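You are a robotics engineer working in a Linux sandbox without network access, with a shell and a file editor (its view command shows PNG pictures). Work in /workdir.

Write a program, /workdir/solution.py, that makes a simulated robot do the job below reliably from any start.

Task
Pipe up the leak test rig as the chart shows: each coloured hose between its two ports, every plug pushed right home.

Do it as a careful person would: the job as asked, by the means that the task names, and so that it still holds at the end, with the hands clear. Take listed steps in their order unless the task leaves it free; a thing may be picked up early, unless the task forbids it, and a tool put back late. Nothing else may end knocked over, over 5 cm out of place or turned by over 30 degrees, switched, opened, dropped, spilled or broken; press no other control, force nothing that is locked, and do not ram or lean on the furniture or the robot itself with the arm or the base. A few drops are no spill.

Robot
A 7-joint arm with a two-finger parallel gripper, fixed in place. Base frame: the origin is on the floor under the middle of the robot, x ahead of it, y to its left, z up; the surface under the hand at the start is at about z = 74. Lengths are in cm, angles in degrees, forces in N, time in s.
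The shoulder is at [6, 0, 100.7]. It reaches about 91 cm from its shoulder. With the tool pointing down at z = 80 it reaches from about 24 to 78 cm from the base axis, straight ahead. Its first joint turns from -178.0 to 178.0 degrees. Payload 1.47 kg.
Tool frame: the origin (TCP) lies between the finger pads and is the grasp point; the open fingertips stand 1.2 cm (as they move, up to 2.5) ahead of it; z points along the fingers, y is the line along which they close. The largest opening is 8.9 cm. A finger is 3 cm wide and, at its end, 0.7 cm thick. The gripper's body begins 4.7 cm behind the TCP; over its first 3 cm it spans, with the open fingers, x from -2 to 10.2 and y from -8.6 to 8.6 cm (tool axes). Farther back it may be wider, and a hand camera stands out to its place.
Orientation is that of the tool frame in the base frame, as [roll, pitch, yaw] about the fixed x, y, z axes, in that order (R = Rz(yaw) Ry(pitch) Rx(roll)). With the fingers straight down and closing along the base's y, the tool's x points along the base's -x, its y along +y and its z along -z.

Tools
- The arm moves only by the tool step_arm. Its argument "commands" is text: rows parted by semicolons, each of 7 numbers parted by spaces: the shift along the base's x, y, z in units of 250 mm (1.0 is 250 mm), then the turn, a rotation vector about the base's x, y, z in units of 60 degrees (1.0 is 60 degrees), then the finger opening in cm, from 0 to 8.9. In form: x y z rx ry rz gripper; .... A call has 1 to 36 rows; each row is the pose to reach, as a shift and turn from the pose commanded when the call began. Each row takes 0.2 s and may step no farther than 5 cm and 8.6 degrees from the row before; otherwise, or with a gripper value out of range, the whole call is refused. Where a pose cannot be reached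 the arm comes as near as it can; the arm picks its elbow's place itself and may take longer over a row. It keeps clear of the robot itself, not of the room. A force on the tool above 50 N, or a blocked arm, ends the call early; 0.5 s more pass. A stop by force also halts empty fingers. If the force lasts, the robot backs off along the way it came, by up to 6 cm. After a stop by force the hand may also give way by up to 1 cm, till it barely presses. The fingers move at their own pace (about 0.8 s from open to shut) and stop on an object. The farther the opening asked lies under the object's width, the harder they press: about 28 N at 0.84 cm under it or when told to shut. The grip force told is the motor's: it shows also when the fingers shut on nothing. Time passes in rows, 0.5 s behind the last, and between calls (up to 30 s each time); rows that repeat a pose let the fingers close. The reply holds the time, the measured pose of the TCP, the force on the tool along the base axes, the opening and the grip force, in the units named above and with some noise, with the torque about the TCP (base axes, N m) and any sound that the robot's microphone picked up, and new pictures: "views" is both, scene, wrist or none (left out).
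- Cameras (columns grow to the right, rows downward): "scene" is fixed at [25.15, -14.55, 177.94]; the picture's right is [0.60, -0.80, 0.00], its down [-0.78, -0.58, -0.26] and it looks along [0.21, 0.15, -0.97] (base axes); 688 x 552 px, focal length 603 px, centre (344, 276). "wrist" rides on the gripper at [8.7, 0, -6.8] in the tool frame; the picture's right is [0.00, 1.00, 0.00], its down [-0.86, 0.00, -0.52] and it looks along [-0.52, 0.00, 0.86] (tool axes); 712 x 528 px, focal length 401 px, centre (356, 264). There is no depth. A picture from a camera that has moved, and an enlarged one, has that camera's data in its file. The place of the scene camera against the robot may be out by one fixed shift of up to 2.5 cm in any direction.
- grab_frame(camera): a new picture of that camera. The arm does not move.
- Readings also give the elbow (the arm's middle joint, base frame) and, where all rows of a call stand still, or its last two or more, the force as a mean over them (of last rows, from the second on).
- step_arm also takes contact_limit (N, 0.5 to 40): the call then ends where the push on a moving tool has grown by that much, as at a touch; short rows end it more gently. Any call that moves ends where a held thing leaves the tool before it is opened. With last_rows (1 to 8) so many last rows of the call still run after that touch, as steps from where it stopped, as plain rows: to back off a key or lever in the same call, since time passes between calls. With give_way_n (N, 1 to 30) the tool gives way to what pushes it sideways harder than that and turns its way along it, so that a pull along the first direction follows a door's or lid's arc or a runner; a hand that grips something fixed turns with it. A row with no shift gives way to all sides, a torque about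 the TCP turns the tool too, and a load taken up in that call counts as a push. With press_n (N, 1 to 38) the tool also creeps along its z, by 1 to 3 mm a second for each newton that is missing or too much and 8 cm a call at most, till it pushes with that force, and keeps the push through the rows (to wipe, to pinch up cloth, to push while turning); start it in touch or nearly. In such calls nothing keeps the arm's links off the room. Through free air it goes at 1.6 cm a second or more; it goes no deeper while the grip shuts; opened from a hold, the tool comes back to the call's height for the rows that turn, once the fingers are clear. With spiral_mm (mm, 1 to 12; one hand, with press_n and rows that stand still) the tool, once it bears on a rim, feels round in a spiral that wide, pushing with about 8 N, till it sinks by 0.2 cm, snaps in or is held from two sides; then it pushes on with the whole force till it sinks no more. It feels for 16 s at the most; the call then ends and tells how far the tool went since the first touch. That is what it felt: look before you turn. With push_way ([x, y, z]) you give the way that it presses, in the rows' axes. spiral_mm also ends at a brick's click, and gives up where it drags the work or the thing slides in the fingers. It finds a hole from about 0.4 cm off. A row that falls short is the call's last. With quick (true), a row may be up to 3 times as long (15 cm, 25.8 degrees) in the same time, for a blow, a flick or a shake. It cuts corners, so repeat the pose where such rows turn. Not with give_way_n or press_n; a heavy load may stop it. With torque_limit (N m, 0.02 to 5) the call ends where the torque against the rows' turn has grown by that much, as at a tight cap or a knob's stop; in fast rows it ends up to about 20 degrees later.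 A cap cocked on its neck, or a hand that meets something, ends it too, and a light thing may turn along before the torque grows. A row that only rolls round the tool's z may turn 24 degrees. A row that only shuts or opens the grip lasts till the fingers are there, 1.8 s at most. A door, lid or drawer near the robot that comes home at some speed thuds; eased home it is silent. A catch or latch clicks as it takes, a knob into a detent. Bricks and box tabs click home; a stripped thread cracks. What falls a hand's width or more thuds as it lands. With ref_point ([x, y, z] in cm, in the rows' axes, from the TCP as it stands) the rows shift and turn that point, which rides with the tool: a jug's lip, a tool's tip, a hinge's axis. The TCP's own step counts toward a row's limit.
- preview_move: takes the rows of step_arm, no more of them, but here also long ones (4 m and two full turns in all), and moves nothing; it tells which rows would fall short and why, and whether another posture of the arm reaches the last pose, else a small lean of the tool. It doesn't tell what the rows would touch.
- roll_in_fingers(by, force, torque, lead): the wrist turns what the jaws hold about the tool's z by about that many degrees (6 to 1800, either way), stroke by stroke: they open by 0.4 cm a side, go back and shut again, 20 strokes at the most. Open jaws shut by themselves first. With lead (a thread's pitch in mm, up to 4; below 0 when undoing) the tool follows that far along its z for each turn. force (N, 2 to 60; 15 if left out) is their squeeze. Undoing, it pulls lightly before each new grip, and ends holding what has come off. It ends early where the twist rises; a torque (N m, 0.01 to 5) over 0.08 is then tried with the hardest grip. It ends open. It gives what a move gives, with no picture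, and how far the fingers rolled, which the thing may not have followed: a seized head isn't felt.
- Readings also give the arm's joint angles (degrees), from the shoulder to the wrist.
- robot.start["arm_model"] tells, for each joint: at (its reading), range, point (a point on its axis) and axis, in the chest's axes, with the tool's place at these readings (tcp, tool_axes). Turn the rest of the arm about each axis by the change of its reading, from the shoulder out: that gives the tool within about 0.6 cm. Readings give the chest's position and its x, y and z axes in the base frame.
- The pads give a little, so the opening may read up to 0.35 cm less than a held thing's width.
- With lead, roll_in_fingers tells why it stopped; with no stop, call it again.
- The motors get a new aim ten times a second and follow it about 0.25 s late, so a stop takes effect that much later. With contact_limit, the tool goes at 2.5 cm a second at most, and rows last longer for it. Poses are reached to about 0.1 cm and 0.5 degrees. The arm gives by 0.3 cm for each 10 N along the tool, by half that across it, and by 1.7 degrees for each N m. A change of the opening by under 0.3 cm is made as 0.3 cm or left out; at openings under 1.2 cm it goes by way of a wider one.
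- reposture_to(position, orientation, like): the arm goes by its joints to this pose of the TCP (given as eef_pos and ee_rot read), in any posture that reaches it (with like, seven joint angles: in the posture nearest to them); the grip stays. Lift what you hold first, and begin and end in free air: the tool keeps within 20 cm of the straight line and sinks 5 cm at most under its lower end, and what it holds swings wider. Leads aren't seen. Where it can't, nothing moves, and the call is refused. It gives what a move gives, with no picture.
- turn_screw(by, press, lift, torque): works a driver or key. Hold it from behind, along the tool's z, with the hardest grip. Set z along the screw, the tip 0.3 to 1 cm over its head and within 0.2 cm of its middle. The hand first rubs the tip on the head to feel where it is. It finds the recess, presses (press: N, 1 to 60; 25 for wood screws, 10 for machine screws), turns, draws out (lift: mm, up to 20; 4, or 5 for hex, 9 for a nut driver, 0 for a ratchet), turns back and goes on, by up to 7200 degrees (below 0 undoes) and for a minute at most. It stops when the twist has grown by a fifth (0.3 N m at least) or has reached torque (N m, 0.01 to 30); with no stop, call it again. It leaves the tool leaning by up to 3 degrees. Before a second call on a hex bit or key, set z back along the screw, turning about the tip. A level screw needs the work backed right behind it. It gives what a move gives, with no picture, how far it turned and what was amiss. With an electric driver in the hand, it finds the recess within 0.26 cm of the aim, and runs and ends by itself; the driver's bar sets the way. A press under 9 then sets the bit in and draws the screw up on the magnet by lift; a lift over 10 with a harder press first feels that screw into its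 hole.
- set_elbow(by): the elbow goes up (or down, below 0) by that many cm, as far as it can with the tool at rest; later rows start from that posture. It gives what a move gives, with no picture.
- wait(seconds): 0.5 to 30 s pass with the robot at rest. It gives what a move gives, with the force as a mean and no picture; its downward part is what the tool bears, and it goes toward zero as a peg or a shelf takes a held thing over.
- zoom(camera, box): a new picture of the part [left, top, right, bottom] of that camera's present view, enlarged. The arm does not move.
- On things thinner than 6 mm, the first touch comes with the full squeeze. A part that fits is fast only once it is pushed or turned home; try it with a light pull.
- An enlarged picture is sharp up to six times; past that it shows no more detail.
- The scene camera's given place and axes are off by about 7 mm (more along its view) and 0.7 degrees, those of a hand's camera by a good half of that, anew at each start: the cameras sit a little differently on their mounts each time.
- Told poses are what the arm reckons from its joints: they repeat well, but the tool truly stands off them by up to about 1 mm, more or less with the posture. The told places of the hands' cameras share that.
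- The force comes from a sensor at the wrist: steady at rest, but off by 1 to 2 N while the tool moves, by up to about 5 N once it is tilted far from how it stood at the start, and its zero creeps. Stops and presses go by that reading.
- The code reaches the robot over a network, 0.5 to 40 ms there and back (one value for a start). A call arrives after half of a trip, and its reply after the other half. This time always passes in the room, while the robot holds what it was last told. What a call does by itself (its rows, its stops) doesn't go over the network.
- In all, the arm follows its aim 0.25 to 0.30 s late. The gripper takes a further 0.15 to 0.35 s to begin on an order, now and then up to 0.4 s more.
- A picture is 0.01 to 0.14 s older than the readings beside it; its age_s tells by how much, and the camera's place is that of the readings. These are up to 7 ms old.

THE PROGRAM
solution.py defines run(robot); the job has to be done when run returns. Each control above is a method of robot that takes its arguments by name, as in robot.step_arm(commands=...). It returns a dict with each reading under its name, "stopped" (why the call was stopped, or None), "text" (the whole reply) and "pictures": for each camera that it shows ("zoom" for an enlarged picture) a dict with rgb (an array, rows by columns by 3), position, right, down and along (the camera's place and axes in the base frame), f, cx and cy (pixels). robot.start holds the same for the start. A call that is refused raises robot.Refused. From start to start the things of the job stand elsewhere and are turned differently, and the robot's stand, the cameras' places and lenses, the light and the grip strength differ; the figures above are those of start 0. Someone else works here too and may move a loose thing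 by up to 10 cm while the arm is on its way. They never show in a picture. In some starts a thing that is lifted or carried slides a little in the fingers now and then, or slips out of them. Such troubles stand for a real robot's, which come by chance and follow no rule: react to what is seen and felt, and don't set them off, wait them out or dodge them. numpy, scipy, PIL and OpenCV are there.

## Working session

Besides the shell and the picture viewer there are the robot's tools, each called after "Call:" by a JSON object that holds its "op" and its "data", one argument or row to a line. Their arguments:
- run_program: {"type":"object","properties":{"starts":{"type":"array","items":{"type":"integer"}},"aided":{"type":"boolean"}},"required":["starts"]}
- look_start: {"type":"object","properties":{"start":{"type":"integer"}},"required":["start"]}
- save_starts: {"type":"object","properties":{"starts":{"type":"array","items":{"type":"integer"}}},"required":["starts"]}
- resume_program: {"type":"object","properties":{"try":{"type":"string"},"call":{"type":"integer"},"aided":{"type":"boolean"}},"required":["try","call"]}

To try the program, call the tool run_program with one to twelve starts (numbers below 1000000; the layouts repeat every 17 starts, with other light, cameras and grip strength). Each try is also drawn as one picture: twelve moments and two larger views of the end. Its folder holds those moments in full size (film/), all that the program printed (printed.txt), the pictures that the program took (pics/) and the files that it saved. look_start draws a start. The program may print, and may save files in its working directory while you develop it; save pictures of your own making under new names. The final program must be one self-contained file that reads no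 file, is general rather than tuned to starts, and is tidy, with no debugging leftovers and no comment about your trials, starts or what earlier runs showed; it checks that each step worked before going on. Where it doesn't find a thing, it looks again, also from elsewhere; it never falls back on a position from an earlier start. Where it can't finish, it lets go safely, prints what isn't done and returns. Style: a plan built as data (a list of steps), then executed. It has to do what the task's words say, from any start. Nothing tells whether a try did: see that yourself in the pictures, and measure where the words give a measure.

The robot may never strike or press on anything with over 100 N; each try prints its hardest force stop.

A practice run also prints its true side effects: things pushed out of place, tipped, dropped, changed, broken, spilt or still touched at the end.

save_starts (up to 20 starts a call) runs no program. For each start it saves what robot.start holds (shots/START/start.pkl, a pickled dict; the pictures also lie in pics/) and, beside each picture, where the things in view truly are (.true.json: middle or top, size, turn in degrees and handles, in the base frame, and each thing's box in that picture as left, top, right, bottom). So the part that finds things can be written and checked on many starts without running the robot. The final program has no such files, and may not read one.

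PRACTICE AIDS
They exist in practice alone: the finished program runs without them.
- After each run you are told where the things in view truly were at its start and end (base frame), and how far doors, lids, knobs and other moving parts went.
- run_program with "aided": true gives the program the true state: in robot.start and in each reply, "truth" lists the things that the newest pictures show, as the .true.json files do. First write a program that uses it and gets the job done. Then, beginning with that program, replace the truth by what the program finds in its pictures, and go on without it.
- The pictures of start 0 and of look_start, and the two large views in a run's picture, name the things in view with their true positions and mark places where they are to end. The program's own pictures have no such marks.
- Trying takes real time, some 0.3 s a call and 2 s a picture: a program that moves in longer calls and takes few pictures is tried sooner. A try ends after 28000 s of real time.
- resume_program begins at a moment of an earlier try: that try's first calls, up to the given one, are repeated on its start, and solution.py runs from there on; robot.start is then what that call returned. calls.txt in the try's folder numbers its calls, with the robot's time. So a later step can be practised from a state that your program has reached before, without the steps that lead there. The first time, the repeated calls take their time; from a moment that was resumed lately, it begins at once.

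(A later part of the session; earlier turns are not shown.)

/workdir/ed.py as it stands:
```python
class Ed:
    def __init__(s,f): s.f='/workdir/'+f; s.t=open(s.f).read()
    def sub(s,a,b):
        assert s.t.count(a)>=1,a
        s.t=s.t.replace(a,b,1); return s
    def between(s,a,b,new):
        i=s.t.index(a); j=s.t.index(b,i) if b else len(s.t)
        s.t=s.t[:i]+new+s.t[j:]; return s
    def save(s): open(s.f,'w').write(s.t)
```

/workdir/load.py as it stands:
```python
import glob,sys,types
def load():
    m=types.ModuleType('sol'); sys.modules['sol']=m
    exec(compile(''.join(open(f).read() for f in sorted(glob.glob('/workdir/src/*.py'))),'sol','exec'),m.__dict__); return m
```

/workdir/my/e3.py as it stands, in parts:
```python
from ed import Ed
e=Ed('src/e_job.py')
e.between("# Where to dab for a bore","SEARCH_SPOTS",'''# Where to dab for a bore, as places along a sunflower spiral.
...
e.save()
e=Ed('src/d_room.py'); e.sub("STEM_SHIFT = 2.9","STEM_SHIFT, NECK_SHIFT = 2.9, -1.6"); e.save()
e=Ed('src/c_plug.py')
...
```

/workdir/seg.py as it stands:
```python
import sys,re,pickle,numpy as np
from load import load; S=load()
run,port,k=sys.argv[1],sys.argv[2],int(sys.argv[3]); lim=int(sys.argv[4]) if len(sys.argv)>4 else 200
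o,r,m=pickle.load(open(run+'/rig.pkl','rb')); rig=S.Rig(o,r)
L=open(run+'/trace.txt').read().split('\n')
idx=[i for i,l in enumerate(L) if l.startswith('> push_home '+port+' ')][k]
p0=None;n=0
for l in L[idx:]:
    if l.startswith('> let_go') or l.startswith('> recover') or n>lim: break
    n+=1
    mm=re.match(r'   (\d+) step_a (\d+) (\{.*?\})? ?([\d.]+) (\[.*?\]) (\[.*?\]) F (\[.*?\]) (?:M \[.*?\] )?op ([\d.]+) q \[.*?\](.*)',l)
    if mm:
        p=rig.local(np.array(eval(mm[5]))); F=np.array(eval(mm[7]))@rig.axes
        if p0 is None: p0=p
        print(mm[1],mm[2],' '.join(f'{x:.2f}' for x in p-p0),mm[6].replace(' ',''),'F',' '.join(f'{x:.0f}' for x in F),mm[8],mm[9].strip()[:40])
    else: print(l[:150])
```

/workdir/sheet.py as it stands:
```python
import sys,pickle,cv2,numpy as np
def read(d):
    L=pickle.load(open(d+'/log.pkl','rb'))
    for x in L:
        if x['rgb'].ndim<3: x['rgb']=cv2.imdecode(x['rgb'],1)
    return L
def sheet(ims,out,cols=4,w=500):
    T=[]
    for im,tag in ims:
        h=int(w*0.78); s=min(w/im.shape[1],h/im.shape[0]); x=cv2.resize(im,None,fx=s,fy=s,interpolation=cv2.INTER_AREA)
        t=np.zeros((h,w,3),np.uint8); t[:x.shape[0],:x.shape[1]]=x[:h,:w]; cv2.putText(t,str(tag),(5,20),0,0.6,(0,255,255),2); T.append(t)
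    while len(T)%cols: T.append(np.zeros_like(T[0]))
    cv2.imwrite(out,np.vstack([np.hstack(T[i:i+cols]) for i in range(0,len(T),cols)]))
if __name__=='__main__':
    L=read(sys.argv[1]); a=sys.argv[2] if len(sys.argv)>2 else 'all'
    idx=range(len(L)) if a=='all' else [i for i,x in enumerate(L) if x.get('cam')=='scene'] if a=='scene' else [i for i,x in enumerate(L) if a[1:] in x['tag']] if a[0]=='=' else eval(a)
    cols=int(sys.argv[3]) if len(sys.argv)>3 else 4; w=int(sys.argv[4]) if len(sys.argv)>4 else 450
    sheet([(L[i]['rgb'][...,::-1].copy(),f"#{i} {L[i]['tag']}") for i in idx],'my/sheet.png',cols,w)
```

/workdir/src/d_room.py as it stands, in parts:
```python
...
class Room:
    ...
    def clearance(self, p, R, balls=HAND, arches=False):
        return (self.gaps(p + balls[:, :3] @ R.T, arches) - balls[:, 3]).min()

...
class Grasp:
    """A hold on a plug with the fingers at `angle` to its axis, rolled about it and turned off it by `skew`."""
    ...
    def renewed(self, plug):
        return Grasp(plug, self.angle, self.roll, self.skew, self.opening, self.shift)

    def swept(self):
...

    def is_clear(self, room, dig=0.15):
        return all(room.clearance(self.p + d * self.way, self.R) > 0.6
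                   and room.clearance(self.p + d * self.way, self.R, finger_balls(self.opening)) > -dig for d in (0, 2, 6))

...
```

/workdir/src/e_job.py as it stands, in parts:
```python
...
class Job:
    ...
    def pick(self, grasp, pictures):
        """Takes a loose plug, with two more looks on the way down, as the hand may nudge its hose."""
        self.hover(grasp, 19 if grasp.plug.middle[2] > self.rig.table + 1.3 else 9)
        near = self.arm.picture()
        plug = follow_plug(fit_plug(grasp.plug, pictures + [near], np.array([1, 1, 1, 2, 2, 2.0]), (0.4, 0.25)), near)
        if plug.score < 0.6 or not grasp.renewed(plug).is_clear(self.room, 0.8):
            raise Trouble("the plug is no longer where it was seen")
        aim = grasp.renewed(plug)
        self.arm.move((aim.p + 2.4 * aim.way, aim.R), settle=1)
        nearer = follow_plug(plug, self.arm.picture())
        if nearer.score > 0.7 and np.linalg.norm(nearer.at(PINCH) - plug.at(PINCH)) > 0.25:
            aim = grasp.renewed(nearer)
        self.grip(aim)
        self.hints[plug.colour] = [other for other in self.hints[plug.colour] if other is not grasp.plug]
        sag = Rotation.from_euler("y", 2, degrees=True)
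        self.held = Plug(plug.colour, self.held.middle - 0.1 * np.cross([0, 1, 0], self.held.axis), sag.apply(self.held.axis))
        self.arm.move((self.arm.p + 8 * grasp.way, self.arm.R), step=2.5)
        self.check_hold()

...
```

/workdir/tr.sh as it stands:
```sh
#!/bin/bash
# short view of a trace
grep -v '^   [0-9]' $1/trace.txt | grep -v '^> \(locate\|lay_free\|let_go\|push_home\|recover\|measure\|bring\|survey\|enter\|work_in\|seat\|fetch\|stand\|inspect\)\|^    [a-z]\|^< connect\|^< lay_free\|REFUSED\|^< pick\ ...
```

```bash
cd /workdir; cp -r src my/src_024; for s in 22 7 9 12; do echo == $s; ./tr.sh runs/024_start$s 700; done
```

```text
== 22
< survey [51.44 41.09 74.03] -45.2 order ['blue', 'red', 'yellow', 'green', 'white'] mount[-0.39 0.05 -0.69][0.43 -0.76 -0.10]
AIR:; blue [-22.3 -7.7 0.9] az-77 dip0 s1.00 | blue [-26.4 -8.6 0.9] az-77 dip-0 s1.00; pick a75 r10 k0 cost3.2; f0.0/1.00; f0.0/1.00; > put_down None ; blue [-31.3 -17.1 0.9] az-106 dip-4 s1.00 | blue [-27.5 -21.8 1.0] az-105 dip4 s1.00; pick a30 r-10 k0 cost3.2; f0.0/1.00; f0.0/1.00; [-0.73 0.05 2.69] ang31.7 y0.070 s3.04 err[0.07 -0.15 0.16] T1; enter 0.38>0.74 n17; in 0.97 n4; seat 1.48 w0.85 F19 n10
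IN:; blue [-10.1 -17.1 1.0] az-6 dip12 s0.95; pick a30 r10 k0 op2.3 cost5.6; f0.0/1.00; f0.0/1.00; [-0.61 0.08 2.80] ang32.1 y0.087 s2.97 err[-0.02 0.04 0.03] T0; enter 0.26>0.90 n6; in 1.07 n4; seat 1.41 w0.97 F22 n11
OPEN:; red [21.9 -13.1 0.9] az-70 dip1 s1.00 | red [25.8 -11.6 0.9] az-69 dip1 s1.00; pick a75 r10 k0 cost3.2; f0.0/1.00; f0.0/1.00; > put_down None ; red [18.8 -22.0 0.9] az-98 dip1 s1.00 | red [23.8 -23.2 0.9] az-95 dip1 s1.00; pick a30 r0 k0 cost3.2; f0.0/1.00; f0.0/1.00; [-0.66 0.05 2.62] ang32.0 y0.070 s3.46 err[0.04 -0.10 0.09] T2; enter 0.47>0.85 n7; in 1.07 n4; seat 1.46 w0.85 F21 n10
A:; red [-5.8 -15.4 2.3] az94 dip87 s0.78; pick a30 r135 k0 cost6.5; f0.1/1.00; f0.0/1.00; [-0.64 0.05 2.92] ang31.8 y0.052 s3.20 err[-0.07 0.01 0.05] T1; enter 0.17>0.86 n6; in 1.09 n4; seat 1.46 w0.92 F21 n11
SHUT:; yellow [-44.6 -11.7 0.9] az-107 dip-1 s1.00 | yellow [-40.6 -12.9 0.9] az-108 dip-1 s1.00; pick a90 r0 k0 cost3.0; f0.1/1.00; f0.0/1.00; > put_down None ; yellow [-41.2 -17.2 0.8] az-155 dip-1 s1.00 | yellow [-39.0 -20.0 0.9] az-120 dip5 s1.00; pick a30 r-10 k0 cost5.9; f0.0/1.00; f0.0/1.00; lean -60; [-0.71 0.02 2.76] ang32.0 y0.017 s3.21 err[0.01 0.12 -0.02] T2; enter 0.56>1.05 n7; in 1.45S n1; seat 1.50 w0.87 F14 n7
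B:; yellow [-8.8 -15.5 1.6] az-41 dip39 s0.95; pick a30 r45 k0 cost5.4; f0.1/1.00; f0.0/1.00; [-0.62 0.06 2.85] ang32.1 y0.070 s3.20 err[0.06 -0.14 0.09] T3; enter 0.12>0.83 n6; in 1.09 n4; seat 1.57 w0.92 F21 n11
SENSE:; green [-18.4 -19.9 0.9] az-69 dip-0 s0.95 | green [-23.9 -23.6 0.9] az-97 dip1 s0.92; pick a30 r10 k0 cost4.4; f0.0/0.89; f0.0/0.92; lean 200; [-0.80 0.00 2.97] ang31.8 y0.000 s3.87 err[0.25 -0.06 -0.03] T0; enter 0.60>1.16 n7; in 1.20 n4; seat 1.54 w0.92 F22 n10
C:; green [13.9 -15.4 1.3] az-156 dip39 s0.77; pick a36 r-15 k0 cost7.6; f0.0/1.00; f0.0/1.00; [-0.40 -0.00 3.01] ang38.4 y0.000 s0.00 err[0.02 -0.04 -0.01] T4; enter 0.55>0.98 n7; in 1.58S n3; seat 1.49 w0.87 F16 n9
FILL:; white [34.4 -19.6 0.9] az-71 dip1 s1.00 | white [38.4 -18.3 0.9] az-71 dip1 s1.00; pick a36 r10 k0 cost4.2; f0.0/1.00; f0.0/1.00; lean 200; [-0.65 0.03 3.09] ang38.0 y0.035 s3.63 err[0.22 -0.12 0.06] T1; enter 0.49>1.03 n7; in 1.44S n2; seat 1.39 w0.92 F18 n7
D:; white [8.9 -19.7 1.1] az-152 dip14 s0.93; pick a30 r0 k0 cost1.4; f0.1/1.00; ! pick the plug is no longer where it was seen; ! fetch the plug is no longer where it was seen
D:; white [8.8 -19.7 1.1] az-152 dip16 s1.00; pick a30 r-32 k0 cost1.6; f0.0/1.00; f0.0/0.84; [-0.93 0.03 2.92] ang31.9 y0.035 s2.89 err[0.06 -0.16 0.13] T2; enter 0.52>0.85 n21; in 1.05 n4; seat 1.51 w0.92 F20 n11; > check_ports ; lift blue 0.2 ('[-0.09 0.12 -0.03]', 0); lift blue 0.2 ('[0.04 0.11 -0.03]', 1); lift red 0.1 ('[-0.02 0.14 -0.03]', 1); lift red -0.1 ('[-0.01 0.06 -0.03]', 0); lift yellow -0.1 ('[0.01 0.08 -0.03]', 0); lift yellow -0.0 ('[-0.04 0.11 -0.03]', 0); lift green 0.2 ('[0.04 0.16 -0.03]', 0); lift green -0.1 ('[0.04 0.06 -0.03]', 1); lift white 1.6 ('[0.01 0.10 -0.03]', 0); lift white 0.1 ('[0.01 0.17 -0.03]', 1); 

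== 7
< survey [55.55 2.74 73.98] -90.5 order ['blue', 'red', 'yellow', 'green', 'white'] mount[0.03 0.09 -0.58][0.16 -0.02 0.26]
AIR:; blue [-24.3 -20.0 0.8] az-110 dip0 s1.00 | blue [-20.3 -21.4 0.9] az-109 dip0 s1.00; pick a36 r10 k0 cost3.4; f0.0/1.00; f0.0/1.00; lean 180; [-0.47 0.04 3.25] ang37.9 y0.035 s3.42 err[0.05 -0.19 -0.15] T9; ! enter the plug does not find the bore; > put_down None 
AIR:; blue [-20.8 -23.0 0.9] az-148 dip5 s1.00 | blue [-10.8 -28.5 0.9] az-118 dip-1 s1.00; pick a30 r0 k0 cost3.5; f0.0/1.00; f0.0/1.00; lean 180; [-0.57 0.03 2.92] ang32.0 y0.035 s3.41 err[0.05 -0.04 -0.09] T5; enter 0.63>0.96 n7; in 1.22 n4; seat 1.56 w0.88 F25 n11
IN:; blue [-9.1 -14.8 2.0] az-129 dip52 s0.88; pick a30 r0 k0 cost8.1; f0.1/1.00; f0.0/1.00; lean 180; [-0.50 0.02 2.89] ang32.0 y0.017 s3.83 err[-0.02 -0.08 0.00] T2; enter 0.55>1.02 n7; in 1.54S n3; seat 1.37 w0.92 F21 n7
OPEN:; red [25.8 -22.4 0.8] az-72 dip-1 s1.00 | red [21.8 -23.7 0.8] az-72 dip-0 s1.00; pick a30 r0 k0 cost1.9; f0.0/1.00; f0.0/1.00; [-0.56 0.00 2.78] ang31.9 y0.000 s3.91 err[0.02 -0.00 -0.09] T1; enter 0.50>1.12 n7; in 1.51S n1; seat 1.52 w0.88 F16 n6
A:; red [-1.6 -33.3 -1.5] az-62 dip44 s0.82; ! fetch the plug cannot be reached
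A:; > unplug red OPEN 20 ; lean 200; [-0.50 0.03 2.74] ang30.0 y0.035 s3.74 err[0.06 0.05 0.03] T2; enter 0.56>1.09 n7; in 1.51S n2; seat 1.51 w0.88 F19 n7
A:; red [0.6 -15.8 1.5] az-99 dip17 s0.98; pick a75 r20 k0 sh1.0 cost3.2; f0.0/1.00; f0.0/1.00; > put_down OPEN ; red [-17.6 -19.8 0.9] az-148 dip2 s0.98; pick a42 r0 k0 cost1.6; f0.0/1.00; f0.0/1.00; lean -20; [-0.19 0.00 3.05] ang43.8 y0.000 s4.17 err[0.00 -0.05 -0.01] T4; enter 0.44>0.88 n7; in 1.47S n4; seat 1.53 w0.88 F18 n8
SHUT:; yellow [-34.8 -26.9 0.9] az-57 dip1 s1.00 | yellow [-31.3 -24.6 0.9] az-57 dip1 s1.00; pick a30 r10 k0 cost4.3; f0.0/1.00; f0.0/1.00; lean 240; [-0.65 0.00 3.03] ang32.0 y0.000 s3.57 err[0.13 -0.01 -0.06] T1; enter 0.59>1.11 n7; in 1.57S n1; seat 1.50 w0.88 F19 n7
B:; yellow [-6.2 -15.6 1.5] az-138 dip30 s0.99; pick a30 r-32 k0 cost5.3; f0.1/1.00; f0.1/1.00; ! pick the plug slipped out; ! fetch the plug slipped out
B:; yellow [-7.5 -15.6 1.4] az-143 dip28 s0.99; pick a42 r-10 k-6 cost8.1; f0.1/1.00; f0.0/1.00; lean -20; [-0.12 -0.08 3.04] ang43.8 y-0.087 s3.90 err[-0.01 0.12 -0.03] T8; enter 0.53>0.88 n16; in 1.06 n4; seat 1.57 w0.92 F25 n11
SENSE:; green [-35.5 -4.6 0.8] az-67 dip-0 s0.99 | green [-31.6 -2.9 0.8] az-67 dip0 s0.98; pick a75 r10 k0 cost2.8; f0.1/1.00; f0.1/0.99; > put_down None ; green [-36.9 -23.0 0.9] az-91 dip-0 s0.98 | green [-30.1 -23.1 0.9] az-79 dip0 s0.96; pick a30 r-10 k0 cost1.7; f0.0/0.99; f0.0/0.95; lean 200; [-0.79 0.02 2.90] ang31.6 y0.017 s3.52 err[-0.01 0.00 0.02] T1; enter 0.56>1.11 n7; in 1.47S n1; seat 1.55 w0.85 F18 n6
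C:; green [20.1 -33.2 -1.6] az-103 dip45 s0.85; pick a30 r-30 k-6 cost1.9; f0.1/0.91; f0.0/0.85; [-0.58 -0.05 2.90] ang32.4 y-0.052 s2.86 err[0.00 0.09 0.00] T4; enter 0.54>1.05 n7; in 1.53S n2; seat 1.46 w0.92 F19 n7
FILL:; white [29.8 -21.4 0.8] az-98 dip-0 s1.00 | white [34.0 -22.0 0.9] az-98 dip0 s1.00; pick a36 r-10 k0 cost3.9; f0.0/1.00; f0.0/1.00; lean 200; [-0.54 0.02 3.08] ang38.1 y0.017 s3.65 err[0.05 -0.10 -0.02] T1; enter 0.57>1.09 n7; in 1.48S n1; seat 1.53 w0.88 F15 n6
D:; white [-0.1 -15.7 0.8] az173 dip-0 s0.76; pick a42 r-10 k6 cost12.9; f0.0/0.84; f0.0/0.92; lean -20; [-0.48 -0.07 3.22] ang44.0 y-0.087 s3.64 err[-0.09 0.07 0.11] T5; enter 0.42>0.96 n7; in 1.40S n2; seat 1.40 w0.88 F17 n7; > check_ports ; lift blue 0.1 ('[-0.18 -0.01 0.02]', 1); lift blue 0.1 ('[-0.14 0.06 0.02]', 0); lift red -0.0 ('[-0.07 -0.02 0.02]', 1); lift red -0.0 ('[-0.10 0.06 0.02]', 0); lift yellow -0.1 ('[-0.13 -0.02 0.02]', 1); lift yellow -0.0 ('[-0.05 0.06 0.02]', 0); lift green 0.1 ('[0.07 -0.02 0.02]', 1); lift green 0.2 ('[-0.01 0.06 0.02]', 0); lift white 0.1 ('[0.03 0.06 0.02]', 0); lift white -0.0 ('[0.03 -0.02 0.02]', 0); 

== 9
< survey [54.89 44.84 73.98] -44.8 order ['blue', 'red', 'yellow', 'green', 'white'] mount[0.32 -0.17 1.45][-0.27 0.18 0.34]
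AIR:; blue [-22.2 -22.8 0.9] az-96 dip0 s1.00 | blue [-18.0 -23.3 0.9] az-96 dip1 s1.00; pick a30 r0 k0 cost3.0; f0.1/1.00; f0.0/1.00; lean 180; [-0.71 -0.03 2.76] ang32.1 y-0.035 s3.66 err[-0.03 0.17 -0.02] T2; enter 0.54>1.01 n21; in 1.43S n3; seat 1.61 w0.92 F15 n8
IN:; blue [-9.4 -15.0 2.3] az-136 dip73 s0.81; pick a30 r0 k0 cost4.8; f0.0/1.00; f0.0/1.00; lean 180; [-0.55 -0.03 2.88] ang32.0 y-0.035 s3.85 err[-0.04 0.09 -0.06] T1; enter 0.47>0.91 n7; in 1.10 n4; seat 1.55 w0.89 F22 n13
OPEN:; red [17.7 -23.8 1.0] az-69 dip-0 s1.00 | red [13.8 -25.3 1.0] az-68 dip0 s1.00; pick a36 r0 k0 cost3.9; f0.0/1.00; f0.0/1.00; lean 200; [-0.48 -0.04 2.93] ang37.8 y-0.052 s3.66 err[-0.00 0.08 -0.01] T1; enter 0.23>1.03 n6; in 1.62S n3; seat 1.45 w0.92 F17 n7
A:; red [-6.9 -20.3 1.0] az-132 dip18 s0.92; pick a36 r0 k0 cost4.3; f0.1/1.00; f0.0/1.00; [-0.52 0.03 2.79] ang38.2 y0.035 s3.45 err[-0.07 0.04 -0.04] T1; enter 0.27>0.96 n6; ! work_in the hand was stopped at the port; > put_down OPEN 
A:; red [10.9 -22.2 1.0] az10 dip3 s0.99; pick a30 r0 k0 cost0.1; f0.0/1.00; f0.0/1.00; [-0.67 0.05 2.79] ang31.6 y0.070 s3.69 err[0.12 -0.08 0.08] T4; enter 0.44>0.84 n7; in 0.88 n4; seat 1.61 w0.92 F23 n13
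SHUT:; yellow [-43.9 -14.8 0.7] az-82 dip-2 s1.00 | yellow [-39.7 -14.3 0.7] az-83 dip-2 s1.00; pick a90 r0 k0 sh1.0 cost3.0; f0.0/1.00; f0.1/1.00; > put_down None ; yellow [-39.9 -13.5 1.0] az-170 dip9 s1.00 | yellow [-27.1 -22.8 0.8] az-83 dip0 s1.00; pick a30 r0 k0 cost2.7; f0.1/1.00; f0.0/1.00; lean 240; [-0.64 -0.03 2.74] ang32.0 y-0.035 s3.82 err[0.14 0.18 -0.13] T1; enter 0.59>1.11 n7; in 1.16 n4; seat 1.52 w0.92 F22 n11
B:; yellow [-1.8 -14.5 2.2] az-104 dip61 s0.83; pick a30 r-75 k6 cost6.5; f0.1/1.00; f0.1/1.00; [-0.57 0.07 2.78] ang31.7 y0.087 s3.49 err[0.09 -0.07 -0.01] T3; enter 0.55>0.84 n22; in 1.05 n7; seat 1.50 w0.89 F21 n11
SENSE:; green [-37.4 -21.6 1.0] az-75 dip1 s1.00 | green [-33.7 -20.3 1.0] az-72 dip0 s0.99; pick a75 r0 k0 cost2.8; f0.1/0.98; f0.0/0.97; > put_down None ; green [-27.1 -22.8 1.0] az-105 dip1 s1.00 | green [-34.4 -17.2 1.1] az-127 dip-0 s1.00; pick a30 r-10 k0 cost1.7; f0.1/1.00; f0.0/1.00; [-0.50 0.02 3.13] ang32.2 y0.017 s2.94 err[0.00 0.07 -0.43] T1; enter 0.85>1.38 n8; in 1.86S n2; seat 1.40 w0.96 F17 n7
C:; green [10.5 -16.6 1.5] az133 dip29 s0.91; pick a30 r45 k0 cost3.1; f0.1/-0.04; ! pick the plug is no longer where it was seen; ! fetch the plug is no longer where it was seen
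C:; green [-2.6 -15.9 1.1] az179 dip7 s0.97; pick a36 r0 k0 cost8.0; f0.1/1.00; f0.0/1.00; [-0.87 0.03 3.10] ang37.9 y0.035 s3.34 err[0.06 -0.02 -0.02] T4; enter 0.45>0.79 n7; in 0.92 n4; seat 1.76 w0.89 F25 n14
FILL:; white [33.3 -15.6 1.2] az-55 dip-1 s0.99 | white [29.9 -18.0 1.2] az-55 dip-1 s0.99; pick a30 r10 k0 cost4.4; f0.0/1.00; f0.0/0.99; lean 200; [-0.71 -0.03 2.81] ang32.0 y-0.035 s3.44 err[-0.01 0.08 0.04] T2; enter 0.59>0.92 n8; in 1.46S n4; seat 1.56 w0.89 F18 n9
D:; white [6.5 -17.6 0.9] az-171 dip9 s0.88; pick a36 r-10 k0 cost3.5; f0.1/1.00; f0.1/0.95; lean -20; [-0.43 -0.00 2.93] ang37.8 y0.000 s0.00 err[0.01 0.15 -0.02] T2; enter 0.56>1.05 n7; in 1.56S n4; seat 1.53 w0.92 F16 n8; > check_ports ; lift blue 0.2 ('[0.11 -0.02 0.02]', 1); lift blue 0.1 ('[0.11 -0.08 0.02]', 1); lift red -0.1 ('[0.06 -0.06 0.02]', 0); lift red 0.1 ('[0.09 -0.05 0.02]', 1); lift yellow 0.1 ('[0.01 -0.04 0.02]', 1); lift yellow -0.0 ('[0.06 -0.08 0.02]', 1); lift green 0.3 ('[0.06 -0.12 0.02]', 0); lift green 0.5 ('[-0.04 -0.12 0.02]', 1); lift white -0.0 ('[-0.04 -0.09 0.02]', 0); lift white 0.2 ('[0.01 -0.20 0.02]', 1); 

== 12
< survey [55.00 44.71 73.97] -45.1 order ['blue', 'red', 'yellow', 'green', 'white'] mount[-0.20 0.09 0.80][-0.06 0.04 -0.04]
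AIR:; blue [-14.4 -27.4 0.9] az-92 dip-0 s1.00 | blue [-18.6 -27.2 0.9] az-92 dip0 s1.00; pick a30 r10 k0 cost3.6; f0.1/1.00; f0.0/1.00; lean 180; [-0.78 0.01 2.92] ang31.7 y0.017 s3.76 err[0.12 -0.11 -0.10] T1; enter 0.53>1.06 n7; in 1.56S n2; seat 1.51 w0.92 F21 n9
IN:; blue [-7.7 -15.3 1.8] az-126 dip42 s0.97; pick a30 r0 k0 cost7.3; f0.0/1.00; f0.0/1.00; lean 180; [-0.61 -0.00 2.84] ang32.2 y-0.000 s3.94 err[0.01 -0.02 -0.07] T1; enter 0.51>0.98 n7; in 1.51S n3; seat 1.54 w0.89 F16 n9
OPEN:; red [16.7 -21.4 0.9] az-88 dip0 s1.00 | red [12.5 -21.5 0.8] az-88 dip0 s1.00; pick a75 r0 k0 cost3.2; f0.0/1.00; f0.0/1.00; > put_down None ; red [17.6 -23.1 1.0] az-39 dip-7 s1.00 | red [15.4 -25.2 1.1] az-38 dip-7 s1.00; pick a36 r0 k0 op2.3 cost4.0; f0.0/1.00; f0.0/1.00; [-0.38 0.03 2.84] ang38.0 y0.035 s3.81 err[-0.10 0.00 -0.11] T0; enter 0.53>1.01 n7; in 1.55S n2; seat 1.48 w0.92 F17 n7
A:; red [-4.8 -33.6 -0.9] az-72 dip29 s0.92; pick a30 r32 k0 cost1.1; f0.1/1.00; f0.0/1.00; [-0.64 0.03 2.77] ang31.7 y0.035 s3.93 err[-0.12 -0.03 -0.07] T2; enter 0.51>1.02 n7; in 1.52S n3; seat 1.45 w0.89 F17 n9
SHUT:; yellow [-37.5 -24.3 0.8] az-88 dip-0 s1.00 | yellow [-41.7 -24.4 0.8] az-88 dip-0 s1.00; pick a42 r-10 k0 cost6.5; f0.0/1.00; f0.0/1.00; lean -20; [-0.40 0.01 3.12] ang44.1 y0.017 s3.40 err[-0.05 0.01 -0.05] T1; enter 0.61>1.05 n8; in 1.18 n4; seat 1.48 w0.92 F21 n10
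B:; yellow [-10.7 -33.4 -1.5] az-68 dip43 s0.92; pick a30 r15 k0 cost0.5; f0.1/1.00; f0.0/1.00; [-0.57 0.03 2.82] ang32.0 y0.035 s3.74 err[-0.02 0.04 -0.11] T3; enter 0.56>0.92 n7; in 1.58S n4; seat 1.53 w0.89 F18 n9
SENSE:; green [-23.0 -21.6 0.8] az-58 dip0 s1.00 | green [-26.4 -23.8 0.8] az-58 dip1 s0.99; pick a42 r-10 k6 cost5.0; f0.0/0.94; f0.1/0.93; [-0.37 0.13 3.15] ang44.1 y0.156 s3.41 err[-0.06 0.05 -0.04] T6; enter 0.55>0.90 n7; in 1.02 n4; seat 1.53 w0.89 F23 n11
C:; green [11.7 -15.8 2.3] az174 dip89 s0.81; pick a30 r-90 k0 cost4.2; f0.0/1.00; ! pick the plug is no longer where it was seen; ! fetch the plug is no longer where it was seen
C:; green [11.7 -15.9 2.3] az43 dip89 s0.77; pick a30 r105 k0 cost4.6; f0.0/1.00; f0.1/0.95; [-0.60 -0.00 2.83] ang31.9 y0.000 s0.00 err[-0.06 -0.00 -0.02] T2; enter 0.55>1.04 n7; in 1.58S n4; seat 1.53 w0.89 F18 n9
FILL:; white [34.4 -9.9 0.9] az-56 dip-1 s1.00 | white [37.9 -7.5 0.9] az-57 dip-1 s0.99; pick a90 r0 k0 sh1.0 cost2.0; f0.0/1.00; f0.0/0.94; > put_down None ; white [38.1 -7.8 0.8] az-7 dip0 s1.00 | white [36.0 -17.0 0.8] az-28 dip-0 s0.98; pick a30 r0 k0 cost2.1; f0.0/1.00; f0.1/1.00; lean 200; [-0.63 0.01 2.68] ang32.4 y0.017 s3.27 err[0.04 -0.04 -0.02] T1; enter 0.58>1.04 n7; in 1.48S n3; seat 1.55 w0.89 F19 n7
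D:; white [12.5 -33.4 -1.5] az-111 dip43 s0.78; pick a30 r-15 k0 cost1.0; f0.1/0.95; f0.0/1.00; lean -20; [-0.60 0.00 2.88] ang31.8 y0.000 s0.00 err[0.07 -0.01 -0.08] T1; enter 0.49>1.00 n7; in 1.56S n3; seat 1.52 w0.89 F16 n9; > check_ports ; lift blue 0.2 ('[-0.02 0.03 0.03]', 0); lift blue 0.2 ('[-0.04 0.01 0.03]', 1); lift red -0.0 ('[-0.07 0.05 0.03]', 1); lift red 0.1 ('[0.01 0.04 0.03]', 1); lift yellow -0.0 ('[-0.10 0.09 0.03]', 0); lift yellow -0.1 ('[-0.05 -0.01 0.03]', 0); lift green 0.2 ('[-0.06 0.03 0.03]', 0); lift green 0.1 ('[-0.03 0.03 0.03]', 0); lift white 0.1 ('[-0.07 0.07 0.03]', 0); lift white 0.2 ('[-0.08 0.05 0.03]', 0); 
```

View /workdir/runs/024_start9/film.png

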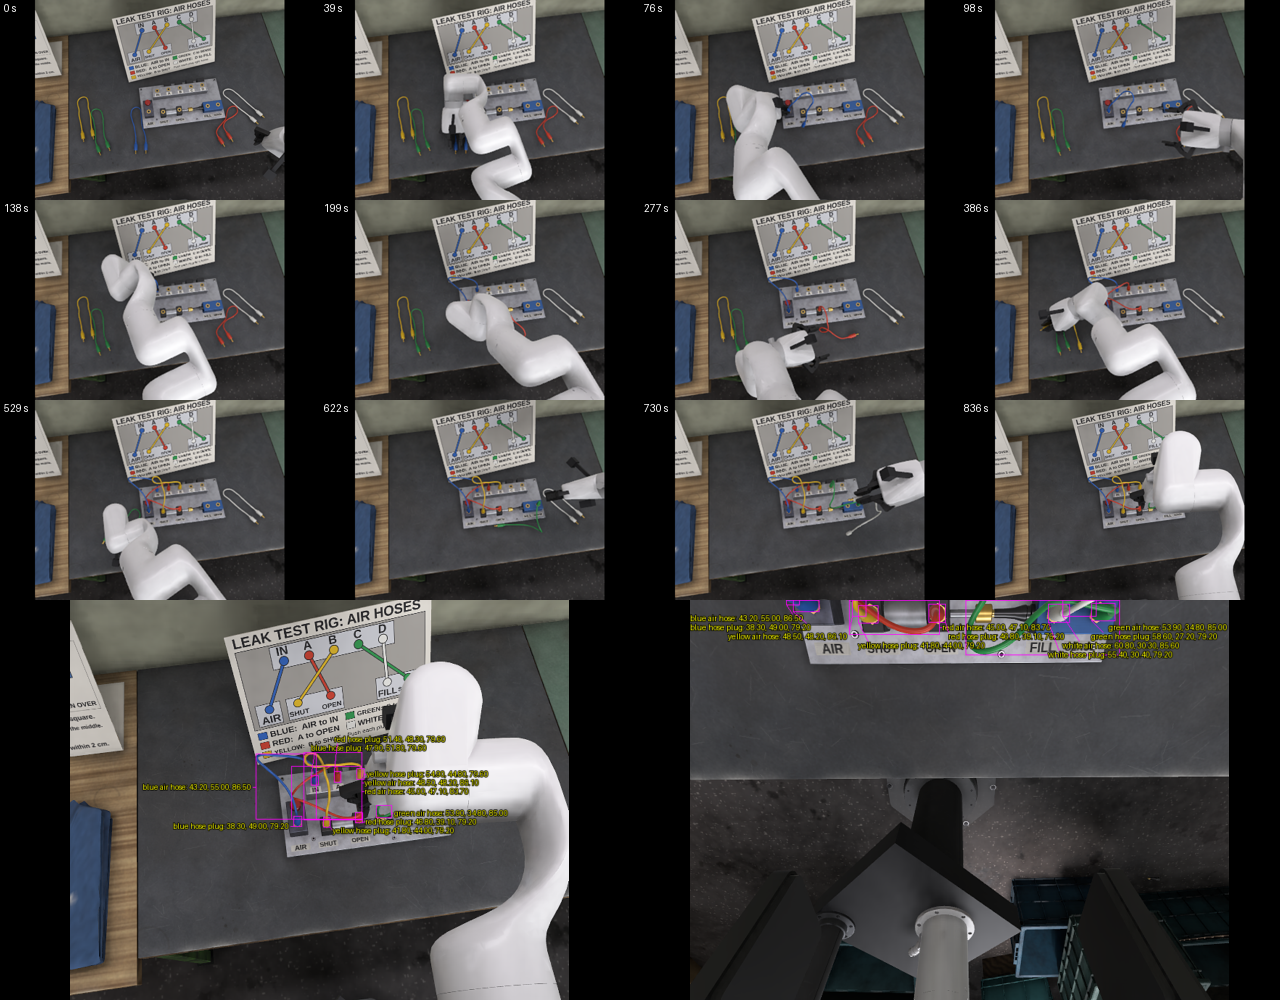

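```bash
cd /workdir; python seg.py runs/024_start9 A 0 30; grep -n -i "force" runs/024_start12/trace.txt | cut -c1-330 | head -3; grep -n -i "force" runs/024_start9/trace.txt | cut -c1-400 | head -3
```

```text
> push_home A -44.766707105766095 
> measure_hold held [-0.40 -0.00 2.93] ang38.2 y0.000 s0.00
   200 pic#36 zoom wrist
< measure_hold held [-0.52 0.03 2.79] ang38.2 y0.035 s3.45 err[-0.07 0.04 -0.04] yaw-117 tilt2/1 prior err[-0.06 0.06 -0.22] yaw64 tilt0/1
201 6 0.00 0.00 0.00 [-178,38,-43] F -0 -1 0 1.49 
> enter -44.766707105766095 
202 1 -0.10 0.03 -0.31 [-178,38,-43] F -0 -1 0 1.49 
203 1 -0.08 0.01 -0.56 [-178,38,-43] F -0 -1 1 1.49 
204 1 -0.05 0.01 -0.59 [-178,38,-43] F 0 -2 5 1.49 
205 1 0.04 -0.06 -0.90 [-177,38,-43] F 1 -0 6 1.49 
206 1 0.03 -0.08 -1.27 [-177,38,-43] F 0 2 5 1.49 
207 1 0.04 -0.07 -1.29 [-177,38,-43] F 1 -1 11 1.49 
< enter sunk 0.27>0.96 n6
> work_in -44.766707105766095 0.27054952917133335 
208 1 0.09 -0.02 -1.44 [-178,39,-43] F 1 -1 14 1.49 
209 1 0.11 -0.02 -1.52 [-178,39,-44] F 1 -0 18 1.49 
210 1 0.08 -0.00 -1.52 [-178,39,-43] F 0 -0 18 1.49 
211 1 0.07 0.01 -1.69 [-178,39,-43] F -1 0 1 1.49 stopped in row 1: the force on the tool 
! work_in the hand was stopped at the port
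! push_home the hand was stopped at the port
   212 pic#37 zoom scene
355:   240 step_a 5 {'contact_limit': 6} 301.7 [12.89, 55.35, 77.1] [166, -46, -122] F [0.2, 0.0, 0.4] M [-0.03, -0.01, 0.01] op 2.97 q [71, 71, 1, 42, 24, 106, -161] stopped in row 5: the force on the tool changed by as much as was asked; the commanded pose now lies on the row's line, as far along as the tool got {'stopped in r
500:   341 step_a 5 {'contact_limit': 6} 432.2 [24.23, 47.74, 77.09] [166, -45, -87] F [-0.4, 0.2, 0.6] M [-0.05, 0.0, 0.01] op 3.0 q [71, 69, -1, 45, -2, 113, 163] stopped in row 5: the force on the tool changed by as much as was asked; the commanded pose now lies on the row's line, as far along as the tool got {'stopped in row
740:   507 step_a 1  646.1 [53.7, 31.25, 81.13] [180, 32, 155] F [0.4, 1.2, 0.9] M [0.04, 0.03, 0.04] op 1.49 q [16, 29, 28, 113, -66, 47, -66] stopped in row 1: the force on the tool passed its limit at 50 N (the readings are from after the stop); the commanded pose is now the measured one {'heard': 'snap', 'stopped in row 1': 
306:   211 step_a 1  261.3 [52.81, 46.86, 81.59] [-178, 39, -43] F [-0.3, 0.7, 1.1] M [-0.14, -0.12, -0.05] op 1.49 q [46, 58, -25, 63, 59, 83, 55] stopped in row 1: the force on the tool passed its limit at 50 N (the readings are from after the stop); the commanded pose is now the measured one {'stopped in row 1': 'the force on the tool passed its limit at 50 N (the readings are from after the st
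736:   513 step_a 6 {'contact_limit': 6} 644.9 [43.32, 34.25, 77.61] [179, -48, 136] F [-1.2, -0.7, 1.4] M [-0.03, -0.16, -0.11] op 3.0 q [22, 37, 4, 106, 48, 66, -142] stopped in row 6: the force on the tool changed by as much as was asked; the commanded pose now lies on the row's line, as far along as the tool got {'stopped in row 6': "the force on the tool changed by as much as was asked; the c
```

```bash
cd /workdir; python seg.py runs/024_start7 AIR 0 26; python sheet.py runs/024_start7 "=measure_hold" 6 260
```

```text
> push_home AIR 89.52799866144699 
> measure_hold held [-0.58 -0.00 3.11] ang37.9 y0.000 s0.00
   35 pic#12 zoom wrist
< measure_hold held [-0.47 0.04 3.25] ang37.9 y0.035 s3.42 err[0.05 -0.19 -0.15] yaw-100 tilt2/9 prior err[0.02 -0.19 0.03] yaw80 tilt0/9
36 5 0.00 0.00 0.00 [-178,38,91] F 0 0 -0 1.48 
> enter 89.52799866144699 
37 1 -0.01 0.02 -0.31 [-178,38,91] F 0 0 -0 1.48 
38 1 -0.03 0.01 -0.53 [-178,38,91] F -0 0 -0 1.48 
39 1 -0.04 0.02 -0.65 [-178,38,91] F 1 -1 4 1.48 
40 1 -0.06 -0.00 -0.66 [-178,38,91] F 1 -0 12 1.48 
41 1 -0.07 -0.01 -0.66 [-178,38,91] F 1 -1 18 1.48 
42 1 -0.07 -0.01 -0.66 [-178,38,91] F 1 -0 18 1.48 
43 1 -0.01 -0.01 -0.65 [-178,38,91] F -1 1 6 1.48 
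44 1 0.01 0.00 -0.46 [-177,38,91] F 0 0 -0 1.48 
45 1 0.06 -0.03 0.52 [-178,38,91] F 0 0 -0 1.48 
46 2 0.08 0.00 -0.60 [-178,38,91] F 0 0 -0 1.48 
47 1 0.05 0.01 -0.67 [-178,38,91] F 0 -0 6 1.48 
48 1 0.08 0.00 -0.46 [-178,38,91] F 0 0 0 1.48 
49 1 0.08 0.03 0.49 [-178,38,91] F 0 0 -0 1.48 
50 2 -0.18 0.14 -0.56 [-178,38,91] F 0 0 -0 1.48 
51 1 -0.20 0.16 -0.66 [-178,38,91] F 1 -1 4 1.48 
52 1 -0.18 0.15 -0.47 [-178,38,91] F 0 -0 -0 1.48 
53 1 -0.12 0.13 0.53 [-178,38,91] F 0 0 -0 1.48 
54 2 -0.04 -0.20 -0.60 [-178,38,91] F 0 0 -0 1.48 
55 1 -0.05 -0.19 -0.65 [-178,38,91] F 1 -1 5 1.48 
56 1 -0.07 -0.21 -0.48 [-178,38,91] F 0 -0 -0 1.48 
57 1 0.00 -0.25 0.45 [-178,38,91] F 1 0 -0 1.48 
```

View /workdir/my/sheet.png

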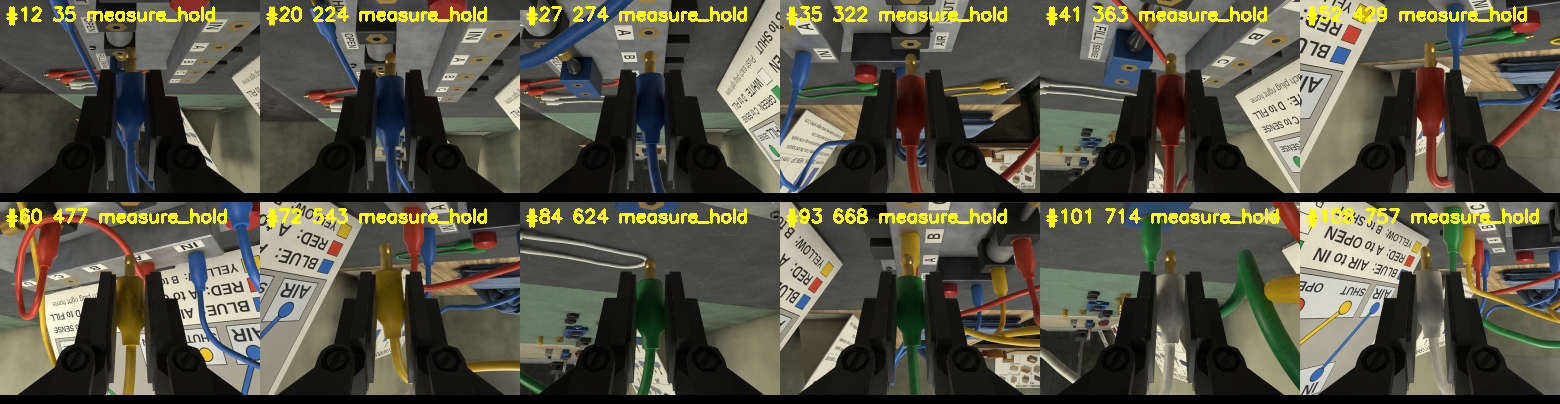

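```bash
cd /workdir; sed -n '306,316p' runs/024_start9/trace.txt | cut -c1-60,280-640; python seg.py runs/024_start7 AIR 0 200 | awk 'NR>26' | awk '$2==1 && $10>3 || /enter/' | head -60
```

```text
   211 step_a 1  261.3 [52.81, 46.86, 81.59] [-178, 39, -43]measured one {'stopped in row 1': 'the force on the tool passed its limit at 50 N (the readings are from after the stop); the commanded pose is now the measured one'}
! work_in the hand was stopped at the port
! push_home the hand was stopped at the port
   212 pic#37 zoom scene
> recover OPEN 
   213 step_a 4  262.7 [52.84, 46.81, 87.57] [-178, 39, -43]
> put_down OPEN 
   214 step_a 19  267.2 [46.74, 21.91, 77.75] [180, -52, -75
   215 step_a 2 {'contact_limit': 4} 268.2 [46.73, 21.93, 76
> let_go 
   216 step_a 1  269.6 [46.72, 21.93, 77.0] [180, -52, -75] 
59 1 -0.06 0.04 -0.66 [-178,38,91] F 1 0 4 1.48 
60 1 -0.07 0.04 -0.66 [-178,38,91] F 1 -1 8 1.48 
64 1 0.12 0.21 -0.65 [-178,38,91] F 0 -1 4 1.48 
65 1 0.10 0.20 -0.66 [-178,38,91] F 2 -1 10 1.48 
69 1 -0.34 -0.10 -0.66 [-178,38,91] F 1 -1 4 1.48 
74 1 0.31 -0.17 -0.72 [-178,38,90] F 2 -2 10 1.48 
78 1 -0.15 0.38 -0.68 [-178,38,91] F 1 -1 4 1.48 
79 1 -0.16 0.38 -0.69 [-178,38,91] F 1 -2 10 1.48 
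83 1 -0.17 -0.35 -0.69 [-177,38,91] F 0 -1 4 1.48 
84 1 -0.18 -0.36 -0.70 [-178,38,91] F 1 -2 11 1.48 
88 1 0.38 0.19 -0.68 [-178,38,91] F 1 -1 5 1.48 
92 1 0.01 -0.03 -0.67 [-178,38,91] F 0 -1 4 1.48 
93 1 -0.01 -0.04 -0.68 [-178,38,91] F 1 -1 11 1.48 
97 1 -0.00 0.18 -0.67 [-178,38,91] F 1 -2 6 1.48 
101 1 -0.24 -0.13 -0.70 [-178,38,91] F 0 -1 5 1.48 
106 1 0.27 -0.06 -0.72 [-178,38,91] F 1 -2 11 1.48 
111 1 -0.19 0.28 -0.70 [-178,38,91] F -0 0 8 1.48 
116 1 -0.16 -0.34 -0.71 [-178,38,91] F 1 -2 10 1.48 
121 1 -0.42 0.16 -0.71 [-178,38,91] F 0 -1 9 1.48 
125 1 0.14 -0.38 -0.70 [-177,38,91] F 1 -1 6 1.48 
130 1 0.12 0.38 -0.69 [-178,38,91] F 1 -2 11 1.48 
134 1 -0.53 -0.24 -0.70 [-178,38,91] F 0 -1 4 1.48 
135 1 -0.54 -0.23 -0.71 [-178,38,91] F 0 -1 8 1.48 
140 1 0.40 -0.07 -0.71 [-178,38,91] F 0 0 8 1.48 
145 1 -0.34 0.49 -0.71 [-178,38,91] F 1 -2 10 1.48 
150 1 -0.11 -0.48 -0.73 [-177,38,91] F 1 -2 10 1.48 
155 1 0.36 0.34 -0.70 [-178,38,91] F 0 -1 8 1.48 
160 1 -0.62 0.01 -0.72 [-178,38,91] F 1 -1 8 1.48 
165 1 0.33 -0.36 -0.72 [-178,38,91] F 1 -2 9 1.48 
170 1 -0.08 0.66 -0.74 [-178,38,91] F 1 -2 9 1.48 
175 1 -0.40 -0.54 -0.70 [-178,38,91] F 0 -1 9 1.48 
180 1 0.52 0.11 -0.74 [-178,38,91] F -0 -0 8 1.48 
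185 1 -0.66 0.44 -0.71 [-178,38,91] F 0 -0 9 1.48 
190 1 0.20 -0.63 -0.73 [-178,38,91] F 1 -1 11 1.48 
195 1 0.24 0.66 -0.73 [-178,38,91] F 1 -2 9 1.48 
! enter the plug does not find the bore
```

```bash
cd /workdir; cat > my/e4.py <<'E'
from ed import Ed
e=Ed('src/d_room.py')
e.sub('''        return Grasp(plug, self.angle, self.roll, self.skew, self.opening, self.shift)
''','''        """The same hold, from the same side, on the plug as it is seen now."""
        top = Grasp(plug, self.angle).top
        roll = np.degrees(np.arctan2(self.top @ np.cross(plug.axis, top), self.top @ top))
        return Grasp(plug, self.angle, roll, self.skew, self.opening, self.shift)
''')
e.sub('''    def is_clear(self, room, dig=0.15):
        return all(room.clearance(self.p + d * self.way, self.R) > 0.6
''','''    def is_clear(self, room, dig=0.15, margin=0.6):
        return all(room.clearance(self.p + d * self.way, self.R) > margin
''')
e.save()
e=Ed('src/e_job.py')
e.sub('is_clear(self.room, 0.8)','is_clear(self.room, 0.8, 0.15)')
e.save()
E
PYTHONPATH=. python my/e4.py && python t14.py runs/024_start12 2>&1 | tail -5
```

```text
green 75 10 -12 3.0 2.3 1.3
 lean 0
 back 180
 put [ -0.  -23.    0.8] -150.0
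 lean 180
```

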